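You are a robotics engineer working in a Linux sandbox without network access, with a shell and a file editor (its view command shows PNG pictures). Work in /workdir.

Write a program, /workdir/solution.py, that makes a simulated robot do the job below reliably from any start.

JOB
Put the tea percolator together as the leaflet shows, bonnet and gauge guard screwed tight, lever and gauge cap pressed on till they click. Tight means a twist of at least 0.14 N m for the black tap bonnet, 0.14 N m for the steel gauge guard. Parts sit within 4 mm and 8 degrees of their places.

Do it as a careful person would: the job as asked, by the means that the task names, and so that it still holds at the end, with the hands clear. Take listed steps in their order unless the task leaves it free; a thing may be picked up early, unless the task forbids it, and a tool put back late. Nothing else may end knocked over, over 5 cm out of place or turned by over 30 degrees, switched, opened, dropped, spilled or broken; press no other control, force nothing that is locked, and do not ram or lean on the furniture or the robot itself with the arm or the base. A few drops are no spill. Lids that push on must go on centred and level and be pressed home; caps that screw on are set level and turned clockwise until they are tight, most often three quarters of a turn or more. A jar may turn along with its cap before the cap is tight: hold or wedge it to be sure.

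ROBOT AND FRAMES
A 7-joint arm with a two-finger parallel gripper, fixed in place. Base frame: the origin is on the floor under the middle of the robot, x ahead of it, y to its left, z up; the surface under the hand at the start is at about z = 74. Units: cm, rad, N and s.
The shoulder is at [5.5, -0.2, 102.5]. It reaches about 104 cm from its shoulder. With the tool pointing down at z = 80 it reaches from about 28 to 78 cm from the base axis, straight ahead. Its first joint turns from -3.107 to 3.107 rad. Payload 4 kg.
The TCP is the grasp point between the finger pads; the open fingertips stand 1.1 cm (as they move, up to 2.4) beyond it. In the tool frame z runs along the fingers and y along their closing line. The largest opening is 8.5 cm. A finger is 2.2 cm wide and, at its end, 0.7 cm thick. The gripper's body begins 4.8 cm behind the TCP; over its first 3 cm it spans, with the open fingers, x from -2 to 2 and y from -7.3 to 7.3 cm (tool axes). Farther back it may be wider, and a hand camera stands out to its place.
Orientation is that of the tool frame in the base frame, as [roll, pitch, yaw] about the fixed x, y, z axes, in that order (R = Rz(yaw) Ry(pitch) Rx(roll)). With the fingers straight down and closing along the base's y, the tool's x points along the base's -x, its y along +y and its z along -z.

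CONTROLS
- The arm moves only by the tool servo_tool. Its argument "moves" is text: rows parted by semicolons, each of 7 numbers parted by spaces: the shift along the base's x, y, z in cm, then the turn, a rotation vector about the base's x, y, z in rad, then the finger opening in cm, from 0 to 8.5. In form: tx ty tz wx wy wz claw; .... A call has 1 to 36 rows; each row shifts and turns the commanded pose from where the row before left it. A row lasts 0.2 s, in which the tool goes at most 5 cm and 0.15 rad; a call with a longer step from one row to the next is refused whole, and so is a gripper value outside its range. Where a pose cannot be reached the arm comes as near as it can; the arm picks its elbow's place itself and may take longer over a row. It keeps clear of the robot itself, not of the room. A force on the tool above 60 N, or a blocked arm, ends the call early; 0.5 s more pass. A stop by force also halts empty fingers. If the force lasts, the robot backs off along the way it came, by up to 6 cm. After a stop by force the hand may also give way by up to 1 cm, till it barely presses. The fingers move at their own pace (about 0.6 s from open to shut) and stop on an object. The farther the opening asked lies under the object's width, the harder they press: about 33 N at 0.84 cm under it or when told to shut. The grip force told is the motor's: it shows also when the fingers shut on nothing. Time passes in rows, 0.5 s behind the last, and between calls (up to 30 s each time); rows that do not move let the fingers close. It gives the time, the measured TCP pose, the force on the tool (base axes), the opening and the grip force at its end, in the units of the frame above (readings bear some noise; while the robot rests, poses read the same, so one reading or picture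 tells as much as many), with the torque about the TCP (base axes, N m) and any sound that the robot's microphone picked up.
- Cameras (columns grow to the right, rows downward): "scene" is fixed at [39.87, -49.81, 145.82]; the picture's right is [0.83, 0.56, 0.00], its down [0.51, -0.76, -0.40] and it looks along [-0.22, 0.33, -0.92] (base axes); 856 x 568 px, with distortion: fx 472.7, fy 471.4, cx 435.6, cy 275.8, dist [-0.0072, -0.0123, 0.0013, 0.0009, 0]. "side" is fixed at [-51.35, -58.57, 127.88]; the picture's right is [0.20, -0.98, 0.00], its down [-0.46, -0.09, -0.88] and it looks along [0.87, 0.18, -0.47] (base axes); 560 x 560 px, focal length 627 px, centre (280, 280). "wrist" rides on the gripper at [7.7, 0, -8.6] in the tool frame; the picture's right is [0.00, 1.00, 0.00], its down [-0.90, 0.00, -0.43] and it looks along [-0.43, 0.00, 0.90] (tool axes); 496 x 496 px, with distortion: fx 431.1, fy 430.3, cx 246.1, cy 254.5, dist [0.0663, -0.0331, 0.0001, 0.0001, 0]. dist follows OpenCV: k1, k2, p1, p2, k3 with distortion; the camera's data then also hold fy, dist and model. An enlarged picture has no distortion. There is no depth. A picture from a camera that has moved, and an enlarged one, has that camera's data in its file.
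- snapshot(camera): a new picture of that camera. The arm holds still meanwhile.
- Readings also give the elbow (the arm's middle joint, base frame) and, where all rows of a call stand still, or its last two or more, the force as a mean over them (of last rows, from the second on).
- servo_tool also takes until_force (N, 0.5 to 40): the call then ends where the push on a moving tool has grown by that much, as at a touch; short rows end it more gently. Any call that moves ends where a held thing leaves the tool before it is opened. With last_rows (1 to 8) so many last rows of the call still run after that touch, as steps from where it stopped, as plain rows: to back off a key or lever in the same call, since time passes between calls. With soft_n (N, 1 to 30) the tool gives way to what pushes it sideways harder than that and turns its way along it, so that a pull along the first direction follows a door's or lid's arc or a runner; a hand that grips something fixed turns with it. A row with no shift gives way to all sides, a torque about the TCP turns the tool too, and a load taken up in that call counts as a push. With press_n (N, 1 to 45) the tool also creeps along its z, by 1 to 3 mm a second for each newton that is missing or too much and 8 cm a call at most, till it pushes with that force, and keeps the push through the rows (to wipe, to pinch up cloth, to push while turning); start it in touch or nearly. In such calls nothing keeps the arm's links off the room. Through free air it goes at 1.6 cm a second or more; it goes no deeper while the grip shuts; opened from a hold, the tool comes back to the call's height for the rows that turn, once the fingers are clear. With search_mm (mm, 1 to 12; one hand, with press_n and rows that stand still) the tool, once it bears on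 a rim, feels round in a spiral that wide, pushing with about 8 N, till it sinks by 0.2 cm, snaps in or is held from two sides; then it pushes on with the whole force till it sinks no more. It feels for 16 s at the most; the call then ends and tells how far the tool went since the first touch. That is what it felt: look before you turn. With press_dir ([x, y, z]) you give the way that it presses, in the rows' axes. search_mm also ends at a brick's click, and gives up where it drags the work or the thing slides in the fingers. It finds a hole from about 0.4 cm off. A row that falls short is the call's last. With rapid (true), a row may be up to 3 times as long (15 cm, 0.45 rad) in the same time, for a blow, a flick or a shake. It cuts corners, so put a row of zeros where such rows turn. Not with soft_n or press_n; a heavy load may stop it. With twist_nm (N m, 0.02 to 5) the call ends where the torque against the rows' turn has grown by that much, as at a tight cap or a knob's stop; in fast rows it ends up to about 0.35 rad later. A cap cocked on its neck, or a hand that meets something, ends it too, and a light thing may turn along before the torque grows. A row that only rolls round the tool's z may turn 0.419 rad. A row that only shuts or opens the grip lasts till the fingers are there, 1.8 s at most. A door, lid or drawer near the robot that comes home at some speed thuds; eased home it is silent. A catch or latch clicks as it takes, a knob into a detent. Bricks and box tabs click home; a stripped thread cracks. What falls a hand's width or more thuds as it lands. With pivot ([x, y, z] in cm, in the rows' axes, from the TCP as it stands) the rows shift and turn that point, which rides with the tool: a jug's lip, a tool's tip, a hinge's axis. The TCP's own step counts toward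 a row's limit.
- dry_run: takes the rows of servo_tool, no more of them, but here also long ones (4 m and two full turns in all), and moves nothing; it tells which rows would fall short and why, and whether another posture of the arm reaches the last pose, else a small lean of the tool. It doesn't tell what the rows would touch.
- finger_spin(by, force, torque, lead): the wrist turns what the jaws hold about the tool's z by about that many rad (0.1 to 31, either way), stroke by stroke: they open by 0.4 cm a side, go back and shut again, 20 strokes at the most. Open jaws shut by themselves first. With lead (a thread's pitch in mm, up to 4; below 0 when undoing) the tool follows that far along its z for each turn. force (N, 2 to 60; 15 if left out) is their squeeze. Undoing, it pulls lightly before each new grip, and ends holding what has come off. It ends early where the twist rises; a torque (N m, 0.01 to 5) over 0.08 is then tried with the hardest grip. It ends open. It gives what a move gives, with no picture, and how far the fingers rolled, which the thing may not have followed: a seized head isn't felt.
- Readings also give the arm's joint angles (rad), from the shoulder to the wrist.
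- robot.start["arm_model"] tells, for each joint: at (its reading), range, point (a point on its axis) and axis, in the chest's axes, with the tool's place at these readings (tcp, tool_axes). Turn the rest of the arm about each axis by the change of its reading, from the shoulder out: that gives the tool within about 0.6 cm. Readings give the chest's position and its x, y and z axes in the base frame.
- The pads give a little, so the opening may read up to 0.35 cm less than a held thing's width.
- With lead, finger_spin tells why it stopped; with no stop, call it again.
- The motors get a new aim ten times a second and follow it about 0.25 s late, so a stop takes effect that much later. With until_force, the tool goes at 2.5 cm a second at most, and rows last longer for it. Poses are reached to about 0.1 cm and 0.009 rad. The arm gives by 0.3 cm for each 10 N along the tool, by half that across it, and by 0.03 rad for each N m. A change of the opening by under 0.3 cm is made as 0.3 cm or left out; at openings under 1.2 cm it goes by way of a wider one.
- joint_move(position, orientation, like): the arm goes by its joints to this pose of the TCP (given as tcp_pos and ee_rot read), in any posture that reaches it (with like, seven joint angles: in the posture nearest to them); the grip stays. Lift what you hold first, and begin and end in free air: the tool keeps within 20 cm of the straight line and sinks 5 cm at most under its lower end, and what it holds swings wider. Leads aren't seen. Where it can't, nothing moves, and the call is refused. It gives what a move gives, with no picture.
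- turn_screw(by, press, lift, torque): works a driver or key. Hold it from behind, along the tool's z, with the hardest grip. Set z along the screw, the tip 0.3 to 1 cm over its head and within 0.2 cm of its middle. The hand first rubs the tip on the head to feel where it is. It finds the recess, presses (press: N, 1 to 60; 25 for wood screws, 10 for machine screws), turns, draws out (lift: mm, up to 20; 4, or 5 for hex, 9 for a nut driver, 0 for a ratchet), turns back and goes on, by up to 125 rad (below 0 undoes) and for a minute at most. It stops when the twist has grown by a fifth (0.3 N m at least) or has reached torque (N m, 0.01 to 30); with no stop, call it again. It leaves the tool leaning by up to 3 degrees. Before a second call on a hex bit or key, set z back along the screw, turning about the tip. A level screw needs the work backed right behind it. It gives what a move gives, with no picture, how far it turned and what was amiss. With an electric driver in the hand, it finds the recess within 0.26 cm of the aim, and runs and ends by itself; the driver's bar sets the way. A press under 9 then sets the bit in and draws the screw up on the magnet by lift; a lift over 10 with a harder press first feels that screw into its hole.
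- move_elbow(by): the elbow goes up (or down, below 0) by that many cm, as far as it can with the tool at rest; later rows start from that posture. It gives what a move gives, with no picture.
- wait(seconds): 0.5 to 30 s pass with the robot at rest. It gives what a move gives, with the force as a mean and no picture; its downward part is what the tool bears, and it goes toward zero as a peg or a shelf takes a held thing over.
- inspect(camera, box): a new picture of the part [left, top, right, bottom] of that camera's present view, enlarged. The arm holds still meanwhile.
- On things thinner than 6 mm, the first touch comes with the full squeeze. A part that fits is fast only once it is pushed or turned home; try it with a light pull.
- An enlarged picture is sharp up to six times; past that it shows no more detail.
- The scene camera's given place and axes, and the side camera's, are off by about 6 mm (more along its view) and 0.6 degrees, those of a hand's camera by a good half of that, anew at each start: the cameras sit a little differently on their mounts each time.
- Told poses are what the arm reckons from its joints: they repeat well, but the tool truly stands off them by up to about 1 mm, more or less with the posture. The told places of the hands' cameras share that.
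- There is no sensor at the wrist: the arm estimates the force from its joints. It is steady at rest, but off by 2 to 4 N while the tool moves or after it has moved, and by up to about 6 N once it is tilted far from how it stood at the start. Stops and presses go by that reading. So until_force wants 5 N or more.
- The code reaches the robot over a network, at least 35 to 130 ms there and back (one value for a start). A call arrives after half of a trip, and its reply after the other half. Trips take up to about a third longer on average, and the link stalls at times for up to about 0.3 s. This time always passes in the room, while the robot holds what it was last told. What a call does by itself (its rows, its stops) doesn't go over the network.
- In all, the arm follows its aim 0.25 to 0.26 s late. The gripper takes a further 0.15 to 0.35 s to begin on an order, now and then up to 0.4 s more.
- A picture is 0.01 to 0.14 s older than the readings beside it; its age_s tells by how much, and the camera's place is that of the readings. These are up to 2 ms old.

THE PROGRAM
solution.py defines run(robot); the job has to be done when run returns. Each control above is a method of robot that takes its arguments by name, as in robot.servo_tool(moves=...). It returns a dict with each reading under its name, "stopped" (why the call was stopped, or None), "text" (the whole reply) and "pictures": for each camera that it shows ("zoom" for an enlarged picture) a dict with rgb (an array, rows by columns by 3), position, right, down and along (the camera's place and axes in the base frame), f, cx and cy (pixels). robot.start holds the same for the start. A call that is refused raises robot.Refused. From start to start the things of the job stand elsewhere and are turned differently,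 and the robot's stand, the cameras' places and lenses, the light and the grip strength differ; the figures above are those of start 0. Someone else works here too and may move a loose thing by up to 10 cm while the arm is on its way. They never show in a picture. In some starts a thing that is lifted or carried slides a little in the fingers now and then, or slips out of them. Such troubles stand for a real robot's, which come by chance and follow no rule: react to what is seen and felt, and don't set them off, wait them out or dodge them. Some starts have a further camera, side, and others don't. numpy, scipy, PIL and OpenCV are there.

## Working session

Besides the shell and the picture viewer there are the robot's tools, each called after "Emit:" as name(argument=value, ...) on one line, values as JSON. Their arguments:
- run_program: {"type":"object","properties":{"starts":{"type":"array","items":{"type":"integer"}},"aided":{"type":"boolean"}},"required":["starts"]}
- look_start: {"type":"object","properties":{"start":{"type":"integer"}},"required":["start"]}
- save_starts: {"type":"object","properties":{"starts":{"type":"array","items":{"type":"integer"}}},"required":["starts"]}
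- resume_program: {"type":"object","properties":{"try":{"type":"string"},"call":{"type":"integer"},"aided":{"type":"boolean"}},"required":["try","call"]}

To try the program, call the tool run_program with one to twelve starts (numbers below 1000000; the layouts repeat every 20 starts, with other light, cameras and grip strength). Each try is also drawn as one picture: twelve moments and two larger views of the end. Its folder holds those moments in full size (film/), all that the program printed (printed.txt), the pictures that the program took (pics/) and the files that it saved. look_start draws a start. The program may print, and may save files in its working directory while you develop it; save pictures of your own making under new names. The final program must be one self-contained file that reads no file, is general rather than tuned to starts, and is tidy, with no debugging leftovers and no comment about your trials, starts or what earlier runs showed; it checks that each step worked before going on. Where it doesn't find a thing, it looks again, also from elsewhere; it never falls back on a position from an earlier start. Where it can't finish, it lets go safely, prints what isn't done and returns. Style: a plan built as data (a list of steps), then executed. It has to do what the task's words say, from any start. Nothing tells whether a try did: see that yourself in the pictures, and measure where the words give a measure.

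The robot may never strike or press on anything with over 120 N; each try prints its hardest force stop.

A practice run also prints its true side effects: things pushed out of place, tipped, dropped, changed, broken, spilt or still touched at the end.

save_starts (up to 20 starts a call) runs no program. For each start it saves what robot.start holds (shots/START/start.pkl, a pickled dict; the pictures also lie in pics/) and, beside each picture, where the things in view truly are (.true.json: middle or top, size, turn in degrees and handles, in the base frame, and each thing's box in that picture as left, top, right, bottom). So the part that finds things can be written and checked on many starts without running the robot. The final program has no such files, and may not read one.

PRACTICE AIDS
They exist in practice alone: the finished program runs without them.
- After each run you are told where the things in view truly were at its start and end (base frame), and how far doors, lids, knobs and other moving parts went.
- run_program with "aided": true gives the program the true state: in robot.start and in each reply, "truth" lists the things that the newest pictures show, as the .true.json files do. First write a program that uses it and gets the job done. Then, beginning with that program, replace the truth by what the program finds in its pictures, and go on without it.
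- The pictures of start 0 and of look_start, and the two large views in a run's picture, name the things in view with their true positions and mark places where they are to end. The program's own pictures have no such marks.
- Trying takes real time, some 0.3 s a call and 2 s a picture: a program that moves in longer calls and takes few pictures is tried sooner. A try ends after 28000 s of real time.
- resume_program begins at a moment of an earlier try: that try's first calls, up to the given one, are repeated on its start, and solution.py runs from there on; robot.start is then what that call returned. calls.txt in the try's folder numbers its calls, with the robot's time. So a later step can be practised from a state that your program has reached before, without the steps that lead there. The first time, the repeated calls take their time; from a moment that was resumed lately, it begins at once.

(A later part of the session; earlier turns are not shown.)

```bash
            found = find_anyhow(shape, self.view(centre, across), floor, 20, self.things())
            LOG.say('wide', step.part, [(round(s, 2), np.round(t.middle, 1).tolist()) for s, t in found[:5]], LOG.true(step.part))  #DEV
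            for _, thing in ranked((score - np.linalg.norm(thing.middle - floor) / 120, thing) for score, thing in found
                                   if score > max(.3, .6 * found[0][0]))[:4]:
                yield thing, 1.5

    def search(self, step):
        """Looks for a part that has been moved or has fallen."""
        tried = []
        for guess, span in self.hunches(step):
            if all(np.linalg.norm(guess.middle - place) > 1.5 for place in tried):
                tried.append(guess.middle)
                thing = self.scrutinise(step.part, guess, span)
                if thing:
                    self.loose[step.part] = self.last[step.part] = thing
                    return
        raise Stuck('it is not found')

    def check_neighbours(self):
        """Forgets the loose parts that the hand camera should show but does not."""
        shot, known = self.arm.snapshot(), len(self.loose)
        for name, thing in list(self.loose.items()):
            others = self.things(name)
            if shot.unhidden(thing.skin()[::3]).mean() > .8 and len(seen_edges(thing, shot, others)) > 30:
                found, share = find_near([shot], thing, .4, others)
                LOG.say('neighbour', name, share, colour_match(found, [shot], others), LOG.error(name, found))  #DEV
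                if share * colour_match(found, [shot], others) < .15:
                    del self.loose[name]
        if len(self.loose) < known:
            raise Trouble('something has been moved')

    def examine(self, name, thing, span, rise=.01):
        """Takes a close picture of a thing. Gives its pose and how well it shows."""
        shot, others = self.arm.zoom(thing.skin(), span + .3), self.things(name)
        found, share = find_near([shot], thing, span, others, rise, 1e-4 if thing.shape.round else .05)
        LOG.say('examine', name, found.p, found.p - thing.p, np.degrees(heading(found.R[:, 0])), share, 1, LOG.error(name, found))  #DEV
        LOG.draw([shot], [placed(seen_edges(found, shot, others), found.p, found.R)], name)  #DEV
        return found, share

    # Taking a part

    def merit(self, p, R, opening, points, wanted):
        """How good a pose is for the hand: room round it and above it, and a wrist that is not wound up."""
        if self.arm.stretch(p + 7 * UP, R) > .98:
            return -20.
        wrist = abs(self.arm.winding(p, R))
        space = min(room(points, p + rise * UP, R, opening) for rise in (0, 4, 8)) if len(points) else wanted
        return min(space, wanted) - .05 * wrist - 3 * (wrist > 2.6)

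    def choose(self, name, ways):
        """Of the grips, each with its goals, the grip and goal that leave the hand most room at both ends."""
        thing, known, options = self.loose[name], {}, []
        here, there = self.obstacles(thing.p, name), self.obstacles(ways[0][1][0].p, name)
        if name == 'drip pan':
            there = there[there[:, 2] > TABLE + 3]
        takings = ranked((self.merit(*grip.on(thing), grip.opening, here, 1.2) - grip.cost, grip, goals)
                         for grip, goals in ways)
        for taking, grip, goals in takings:
            if options and taking + 1.2 < best(options)[0]:
                break
            for goal in goals:
                p, R = grip.on(goal)
                key = tuple(np.round(np.r_[p, R.ravel(), grip.width], 2))
                if key not in known:
                    known[key] = self.merit(p, R, grip.width + 1, there, .8)
                options.append((taking + known[key] - .03 * np.linalg.norm(turn_between(thing.R, goal.R)), grip, goal))
        for score, grip, goal in ranked(options)[:300]:
            if score > -10 and all(self.arm.posture(*grip.on(end)) is not None for end in (thing, goal)):
                LOG.say('choose', name, score, grip.cost, grip.p, grip.width, *[(round(np.degrees(heading(np.cross(grip.on(e)[1][:, 1], -UP)))), round(np.degrees(np.arcsin(grip.on(e)[1][2, 0])))) for e in (thing, goal)])  #DEV
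                return grip, goal
        raise Stuck('it is out of reach')

    def holding(self):
        return -.55 < self.arm.width - self.grip.width < .4 and self.arm.reply['gripper_force'] > 3

    def grasp(self, step, thing, grip):
        """Comes down round a part, shuts the fingers on it and lifts it a little."""
        arm, name = self.arm, step.part
        self.last[name], self.grip = thing, grip
        del self.loose[name]
        if arm.move(*grip.on(thing), step=1, rest=1, until_force=10)['stopped']:
            self.bumps += [arm.p + arm.R @ (0, side * (grip.opening / 2 + .5), fingertip(grip.opening))
                           for side in (1, -1)]
            raise Trouble('the fingers meet something')
        if self.examine(name, thing, .3, .1)[1] < .3:
            raise Trouble('it is not between the fingers')
        arm.move(opening=grip.width - step.squeeze, rest=4)
        if not self.holding():
            raise Trouble('it is not in the fingers')
        self.held, self.origin = Thing(thing.shape, (thing.p - arm.p) @ arm.R * (1, 0, 1), arm.R.T @ thing.R), thing
        if thing.tilt > .5:
            self.held = Thing(thing.shape, (thing.p - arm.p) @ arm.R, self.held.R)
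        LOG.held = name  #DEV
        self.lift(3)

    def lift(self, height):
        if self.arm.move(self.arm.aim_p + height * UP, step=1.5, until_force=15)['stopped']:
            self.arm.move(rest=3)
            if self.holding():
                self.held = None
                raise Trouble('it is caught')
            raise Trouble('it has slipped out')

    def take(self, step, end):
        """Takes an upright part. Gives the pose in which it is to end: at any turn, or in line with the body."""
        name, thing, seat = step.part, self.loose[step.part], end + step.seat * UP
        if thing.shape.round:
            turns = [turn(yaw * UP) @ thing.tipped_to(0).R for yaw in np.radians(range(0, 360, 15))]
        else:
            turns = [turn(np.pi * UP * (self.body.R[:, 0] @ thing.R[:, 0] < 0)) @ self.body.R]
        grip, goal = self.choose(name, [(grip, [Thing(thing.shape, seat, R) for R in turns]) for grip in grips(step)])
        p, R = grip.on(thing)
        self.travel_over(p, R, grip.opening)
        self.check_neighbours()
        self.descend(np.r_[p[:2], thing.p[2] + thing.shape.height + 7], R)
        found, share = self.examine(name, thing, .7)
        if share < .33:
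            del self.loose[name]
            raise Trouble('it is not where it was')
        self.grasp(step, found, grip)
        return goal

    def check_grip(self, step):
        """Makes sure that the part is still held, and follows it if it has slid in the fingers."""
        if not self.holding():
            raise Trouble('it has slipped out')
        arm, held = self.arm, self.held_thing()
        shot = arm.zoom(held.skin(), 1.5)
        found, share = find_held(shot, held)
        t = LOG.true(step.part)  #DEV
        LOG.say('in hand', step.part, (found.p - held.p) @ arm.R, np.degrees(turn_between(held.R, found.R)) @ arm.R[:, 1], share, 'true offset', t and (t['centre'] - held.middle) @ arm.R, t and t['tilt'], 'w', arm.width, arm.reply['gripper_force'])  #DEV
        LOG.held_at(shot, step.part, held)  #DEV
        LOG.draw([shot], [placed(seen_edges(found, shot), found.p, found.R)], 'held')  #DEV
        if share > .3 and np.linalg.norm(found.p - held.p) > .25:
            print('SLID', step.part, np.round((found.middle - held.middle) @ arm.R, 2), t and np.round((t['centre'] - held.middle) @ arm.R, 2), t and t['tilt'], '#', LOG.n)  #DEV
            self.held = Thing(held.shape, (found.p - arm.p) @ arm.R, arm.R.T @ found.R)

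    # Setting a part down

    def pose_for(self, p, R):
        """The tool's pose that puts the held part's foot at p, turned by R."""
        R = R @ self.held.R.T
        return p - R @ self.held.p, R

    def held_thing(self):
        return Thing(self.held.shape, self.arm.p + self.arm.R @ self.held.p, self.arm.R @ self.held.R)

    def level(self):
        """The height of the held part's foot over the table."""
        return self.held_thing().p[2] - TABLE

    def open_hand(self, margin=1.):
        self.arm.move(opening=max(self.arm.opening, self.grip.width + margin), rest=3)
        self.held = None

    def put_down(self, step, place):
        p, R = self.pose_for(place.p, place.R)
        self.travel(p + 4 * UP, R)
        self.check_grip(step)
        p, R = self.pose_for(place.p, place.R)
        self.arm.move(p - 1.5 * UP, R, step=.4, until_force=6)
        self.relax()
        self.open_hand(1.4)
        LOG.held = None  #DEV
        self.last[step.part] = place
        self.go(self.arm.p + 5 * UP, step=1.5)

    def stand_up(self, step):
        """Turns a fallen part onto its foot, or from its top onto its side, and sets it on the bench."""
        name, thing, ways = step.part, self.loose[step.part], []
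        angle = thing.tilt if thing.tilt < 2.1 else thing.tilt - np.pi / 2
        free = [p for p in self.bench
                if np.linalg.norm((self.obstacles(p, name) - p)[:, :2], axis=1).min(initial=9) > thing.shape.radius + 1]
        sides = [heading(thing.R[:, 2])] if thing.tilt < 3 else np.radians(range(0, 360, 30))
        for side in sides:
            grips, Q = leaning_grips(thing, side, angle)
            turned = [thing.moved(spin=turn_between(np.eye(3), turn(yaw * UP) @ Q)) for yaw in np.radians(range(0, 360, 20))]
            goals = [goal.moved(p - np.r_[goal.middle[:2], goal.skin()[:, 2].min()]) for goal in turned for p in free]
            ways += [(grip, goals) for grip in grips[:120 // len(sides)] if goals]
        if not ways:
            raise Stuck('it has fallen and cannot be stood up')
        grip, goal = self.choose(name, ways)
        p, R = grip.on(thing)
        self.travel(p + 6 * UP, R, grip.opening)
        self.grasp(step, thing, grip)
        self.put_down(step, goal)

    # Fitting a part

    def carry(self, step, goal, entry):
        """Brings the held part to just over its place. The pan comes in from the side, under the tap."""
        arm, p, aside = self.arm, entry + (step.mouth + .4) * UP, np.zeros(3)
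        if step.part == 'drip pan':
            aside = np.r_[(self.pose_for(p, goal.R)[0] - p)[:2], 0]
            aside *= 9 / np.linalg.norm(aside)
        if np.linalg.norm(self.held_thing().p - p) > 7:
            over, R = self.pose_for(p + aside + (6 if aside.any() else 3.5) * UP, goal.R)
            self.travel_over(over, R)
            self.check_body()
            self.descend(over, R)
            self.check_grip(step)
            if aside.any():
                arm.move(*self.pose_for(p + aside, goal.R), step=1, until_force=8)
        arm.move(*self.pose_for(p, goal.R), step=1., rest=1, until_force=8)

    def press(self, force):
        self.arm.move(rest=8, press_n=force, press_dir=DOWN)
        self.relax()

    def relax(self):
        """Takes back the push that the arm still exerts."""
        self.arm.aim_p = self.arm.p - .03 * max(self.arm.force[2] - 1.5, 0) * UP
        self.arm.move(self.arm.p)

    def lower(self, step, goal, entry, end):
        """Lowers the part into its place. Where it stands on the edge it is lifted and tried a little aside."""
        arm, stop = self.arm, step.seat + THREAD * (step.finish == 'screw')
        depth = stop - (.1 if step.squeeze < .9 and not step.guide else .5)
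        for x, y in (0, 0), (.2, 0), (-.2, 0), (0, .2), (0, -.2), (.4, 0), (-.4, 0):
            aside = tool(heading(arm.R[:, 0])) @ (x, y, 0)
            start = entry + aside + (step.mouth + .4) * UP
            if x or y:
                self.lift(step.mouth + .4 - self.level())
            arm.settle(*self.pose_for(start, goal.R))
            arm.move(arm.aim_p + end + aside + depth * UP - start, step=.3, until_force=6)
            LOG.say('touch', step.part, self.held_thing().p - end, stop)  #DEV
            if self.level() > stop + .2 or not self.holding():
                self.check_grip(step)
            if self.level() > stop + .2:
                self.press(11)
                LOG.say('NUDGED', step.part, self.held_thing().p - end, stop)  #DEV
            if self.level() < stop + .38:
                return
        raise Trouble('it does not go in')

    def click(self, step):
        for force in step.push, 1.4 * step.push:
            self.press(force)
            LOG.say('pressed', step.part, self.held_thing().p - TABLE * UP, self.arm.heard)  #DEV
            if any('snap' in sound or 'click' in sound for sound in self.arm.heard):
                return
        raise Trouble('it does not click')

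    def roll(self, angle, swing, drop=0., **options):
        """Turns the hand clockwise about the vertical while it sinks by `drop`. Gives the angle and the twist."""
        arm, before, n = self.arm, heading(self.arm.R[:, 0]), int(np.ceil(abs(angle) / swing))
        reply = arm.send([[0, 0, -drop / n, 0, 0, -angle / n, arm.opening]] * n, **options)
        twist = TIGHT if reply['stopped'] else reply['moment'][2]
        return angle / 2 + wrap(before - heading(arm.R[:, 0]) - angle / 2), twist

    def regrip(self, step, tips, azimuth):
        """Lets go of a part on its thread and grips it again, upright, with the fingertips at `tips`."""
        arm, p = self.arm, tips + fingertip(step.width) * UP
        arm.move(opening=step.width + .9, rest=3)
        if arm.R[2, 2] > -.998:
            arm.move(p + .3 * UP, tool(heading(arm.R[:, 0])))
        angle = arm.winding(p, arm.R) - wrap(azimuth - arm.outward(p))
        if abs(angle) > .02:
            self.roll(angle, .41)
        arm.move(p, tool(azimuth), step=2)
        arm.settle(p, tool(azimuth))
        arm.move(opening=0, rest=3)

    def screw(self, step, end):
        """Spins the part down its thread stroke by stroke, then turns it slowly until the twist stays high."""
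        arm, full, turned, twists = self.arm, TURNS * 2 * np.pi, 0., [0.]

        def tips(angle):
            return end + (step.seat + step.grip + THREAD * max(1 - angle / full, 0)) * UP

        square = arm.R[2, 2] < -.998 and arm.p[2] - fingertip(step.width) - tips(0)[2] < .2
        left = arm.winding(arm.p, arm.R) + STROKE / 2 if square else 0
        while turned < full - .5 or min(twists[-3:]) < TIGHT:
            if step.part == 'guard' and turned > full + 1:
                break
            if len(twists) > 70:
                raise Stuck('it jams on its thread' if turned < full - .5 else 'it does not get tight')
            if left < .3:
                self.regrip(step, tips(turned), arm.outward(end) + STROKE / 2)
                left = STROKE
            free = turned < full - 1.2
            angle = min(left, full - .9 - turned) if free else .3
            got, twist = self.roll(angle, .3 if free else .05, (tips(turned) - tips(turned + angle))[2], twist_nm=.35)
            turned, left = turned + got, 0 if free and got < .3 else left - got
            twists.append(twist)
            LOG.say('stroke', got, twist, turned / 2 / np.pi, arm.p[2] - tips(full)[2] - fingertip(step.width), arm.reply['gripper_force'])  #DEV
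        if step.part == 'guard':
            self.tighten_guard(step, end)

    def tighten_guard(self, step, end):
        """The guard is too slim to be tightened by its top: the fingers reach down it and press on its collar."""
        facing = heading(-self.body.R[:, 0]) + .45
        self.regrip(step, end + (step.seat + step.grip) * UP, facing)
        for _ in range(10):
            self.regrip(step, end + (step.seat + 2.2) * UP, facing)
            self.arm.move(rest=8, press_n=26)
            twists = [self.roll(.2, .05, twist_nm=.4, press_n=26)[1] for _ in range(4)]
            LOG.say('hard', twists, self.arm.p - end)  #DEV
            self.relax()
            if min(twists[1:]) >= TIGHT:
                return
        raise Stuck('it does not get tight')

    def release(self, step, goal):
        """Lets go of a part and makes sure that it sits in its place."""
        arm, name = self.arm, step.part
        self.open_hand()
        self.fitted[name] = self.last[name] = goal
        if name == 'drip pan':
            self.go(arm.aim_p + 1.5 * UP)
            self.go(arm.aim_p + np.r_[(arm.p - goal.p)[:2] * 1.8, 2])
        else:
            self.go(np.r_[arm.aim_p[:2], goal.p[2] + goal.shape.height + 6])
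        across = arm.R[:, 0] @ self.body.R[:, 1]
        if step.socket == 'gauge' and abs(across) < .9:
            self.look_at(goal.p + goal.shape.height * UP, heading(np.copysign(1, across) * self.body.R[:, 1]))
        found, share = self.examine(name, goal, .5)
        LOG.held = None  #DEV
        if step.finish == 'set' and (share < .25 or np.linalg.norm(found.p - goal.p) > .35):
            del self.fitted[name]
            raise Trouble('it is not seen in its place')
        self.fitted[name] = found if share > .25 else goal

    def perform(self, step):
        for other in PLAN:
            if other.part in self.missing():
                self.search(other)
        if not self.bench:
            pan = self.last['drip pan']
            self.bench = [np.r_[(pan.p + y * pan.R[:, 1])[:2], TABLE + TRAY] for y in (-3, 0, 3)]
        for _ in range(3):
            if self.loose[step.part].tilt > .6:
                self.stand_up(step)
                found = self.scrutinise(step.part, self.last[step.part], 3)
                if not found:
                    raise Trouble('it has rolled away')
                self.loose[step.part] = found
        entry, end = self.measure(step)
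        goal = self.take(step, end)
        self.carry(step, goal, entry)
        self.arm.heard.clear()
        self.lower(step, goal, entry, end)
        if step.finish == 'screw':
            self.screw(step, end)
        elif step.finish == 'click':
            self.click(step)
        elif step.push:
            self.press(step.push)
        self.release(step, goal)

    def let_go(self, step, put_back):
        """Frees the hand after trouble: what it holds goes back to where it came from."""
        arm = self.arm
        arm.move(rest=3)
        try:
            if put_back and self.held and self.holding():
                self.lift(max(step.mouth + 1 - self.level(), .5))
                self.put_down(step, self.origin)
        except Trouble as why:
            print(f'{step.part}: {why}')
        if self.held:
            self.last[step.part] = self.held_thing()
            print('DROPPED', step.part, np.round(self.arm.p, 1), self.arm.heard, '#', LOG.n)  #DEV
        LOG.held = None  #DEV
        if self.grip:
            self.open_hand(1.6)
        arm.move(arm.p + 4 * UP)

    def do(self, step):
        for attempt in range(ATTEMPTS):
            LOG.say('STEP', step.part, attempt, 'real', time.time() - LOG.t0)  #DEV
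            try:
                if attempt or not self.last:
                    self.find_body()
                if not self.last:
                    self.measure(step)
                    self.survey()
                return self.perform(step)
            except Trouble as why:
                print(f'{step.part}: {why}; trying again')
                LOG.say('TROUBLE', why, '#', LOG.n)  #DEV
                self.let_go(step, True)
                if step.part in self.fitted:
                    return
        raise Stuck('it keeps going wrong')

    def run(self):
        self.arm.calibrate()
        for number, step in enumerate(PLAN):
            try:
                self.do(step)
            except Stuck as why:
                print(f'{step.part}: {why}. Not done:', ', '.join(rest.part for rest in PLAN[number:]))
                self.let_go(step, False)
                break
        self.arm.move(self.arm.within_reach(np.r_[self.arm.p[:2], self.cruise() + 4], self.arm.R))


def run(robot):
    robot = LOG.wrap(robot)  #DEV
    job = Job(robot)
    job.run()
    LOG.final(job)  #DEV
E
python3 - <<'E'
s=open('/workdir/src/a_base.py').read()
s=s.replace("from dataclasses import dataclass, field\n","from dataclasses import dataclass, field\nfrom itertools import product\n")
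open('/workdir/src/a_base.py','w').write(s)
s=open('/workdir/src/c_vision.py').read()
s=s.replace("    return centre + ((u - m) * step, (v - m) * step, 0), float(total.max())","    return centre + ((u - m) * step, (v - m) * step, 0)")
open('/workdir/src/c_vision.py','w').write(s)
E
cd ..; ./build.sh f_job.py; cat > dev/g1.py <<'E'
exec(open('/workdir/dev/load.py').read()); exec(open('/workdir/src/f_job.py').read())
for name,sh in SHAPES.items():
    for R,h in sh.rests()[1:]:
        t=Thing(sh,np.array([40,0,74.4+h])-R[:,2]*sh.height/2,R); ang=t.tilt if t.tilt<2.1 else t.tilt-np.pi/2
        t0=time.time(); G,Q=leaning_grips(t,0.,ang)
        g=G[0] if G else None
        print(name,round(np.degrees(t.tilt)),len(G),g and (np.round(g.p,1),round(g.width,2),round(g.cost,2),round(np.degrees(np.arcsin(g.on(t)[1][2,0])))),np.round((Q@t.R)[:,2],2),round(time.time()-t0,1))
E
python3 dev/g1.py
```

```text
valve cup 180 28 (array([-1.5,  0. , -0.2]), np.float64(1.94), np.float64(-0.59), -38) [ 1.  0. -0.] 0.0
valve cup 90 28 (array([-1.8,  0. ,  2.8]), np.float64(1.94), np.float64(-0.71), -30) [0. 0. 1.] 0.0
plunger 180 12 (array([-2.2, -0. ,  0.4]), np.float64(1.2), np.float64(-0.08), 60) [ 1.  0. -0.] 0.0
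plunger 93 4 (array([-2.3,  0. ,  3.9]), np.float64(0.8), np.float64(-0.11), -39) [0. 0. 1.] 0.0
bonnet 180 73 (array([-0.9,  0. , -0.4]), np.float64(4.0), np.float64(-0.8), -38) [ 1.  0. -0.] 0.1
bonnet 90 71 (array([-1.1,  0. ,  2.9]), np.float64(4.0), np.float64(-0.86), -38) [0. 0. 1.] 0.1
lever 180 66 (array([-1.5,  0. ,  0.5]), np.float64(2.25), np.float64(-0.7), -38) [ 1.  0. -0.] 0.0
lever 97 7 (array([-1.7,  0. ,  2.4]), np.float64(2.25), np.float64(-0.64), -41) [-0.  0.  1.] 0.0
lever 90 20 (array([-1.2,  1.2,  2.5]), np.float64(2.23), np.float64(-0.66), -38) [0. 0. 1.] 0.0
lever 90 22 (array([-0. ,  1.6,  2.5]), np.float64(2.23), np.float64(-0.66), -38) [0. 0. 1.] 0.0
lever 90 20 (array([1.2, 1.2, 2.5]), np.float64(2.23), np.float64(-0.66), -38) [0. 0. 1.] 0.0
seal 180 0 None [ 1.  0. -0.] 0.0
seal 90 0 None [0. 0. 1.] 0.0
guard 180 161 (array([-1.4,  0. ,  2.1]), np.float64(2.1), np.float64(-0.89), -30) [ 1.  0. -0.] 0.1
guard 93 104 (array([-1.8,  0. ,  3.7]), np.float64(2.1), np.float64(-0.93), -31) [0. 0. 1.] 0.1
tube 180 25 (array([-2.2,  0. ,  1.3]), np.float64(1.2), np.float64(-0.08), -60) [ 1.  0. -0.] 0.0
tube 90 25 (array([-2.2,  0. ,  3. ]), np.float64(1.2), np.float64(-0.35), -30) [0. 0. 1.] 0.0
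cap 180 67 (array([-1.4,  0. , -0.2]), np.float64(2.82), np.float64(-0.89), -30) [ 1.  0. -0.] 0.1
cap 99 21 (array([-1.7,  0. ,  2.3]), np.float64(2.82), np.float64(-0.54), -42) [-0.  0.  1.] 0.0
stem 180 72 (array([-1.3,  0. ,  8.6]), np.float64(1.0), -0.86, -38) [ 1.  0. -0.] 0.2
stem 99 54 (array([-1.9,  0. ,  4.7]), np.float64(1.0), -0.94, -33) [-0.  0.  1.] 0.1
```

```bash
cd /workdir; ls; ls src dev; wc -l src/*.py solution.py; cat build.sh
```

```text
__pycache__
build.sh
dev
pics
runs
shots
solution.py
src
start0
dev:
arm1.py
f_job_v1.py
f_job_v2.py
f_job_v3.py
fit0.py
g1.py
h1.py
h2.py
h3.py
h4.py
l1.py
l2.py
lib0.py
load.py
m1.py
mod.py
mont.py
mount1.npy
mount17.npy
mount3.npy
padfit.npy
t1.py
t10.py
t2.py
t3.py
t4.py
t5.py
t6.py
t7.py
t8.py
t9.py
u1.py
u2.py
u3.py
u4.py
v1.py
v2.py
v3.py
v4.py
v5.py
v6.py
vis.py

src:
a_base.py
b_shapes.py
c2_search.py
c_vision.py
d_arm.py
e_common.py
e_drop.py
e_exp1.py
e_exp2.py
e_exp3.py
e_exp4.py
e_exp5.py
e_exp6.py
e_exp7.py
e_views.py
f_job.py
z_log.py
    80 src/a_base.py
   214 src/b_shapes.py
    83 src/c2_search.py
   246 src/c_vision.py
   191 src/d_arm.py
    39 src/e_common.py
    28 src/e_drop.py
    47 src/e_exp1.py
     8 src/e_exp2.py
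    13 src/e_exp3.py
    22 src/e_exp4.py
    14 src/e_exp5.py
    22 src/e_exp6.py
    28 src/e_exp7.py
    12 src/e_views.py
   681 src/f_job.py
    73 src/z_log.py
  1568 solution.py
  3369 total
#!/bin/bash
cd /workdir/src; cat a_base.py z_log.py b_shapes.py c_vision.py c2_search.py d_arm.py "$@" > ../solution.py; python3 -m py_compile ../solution.py
```

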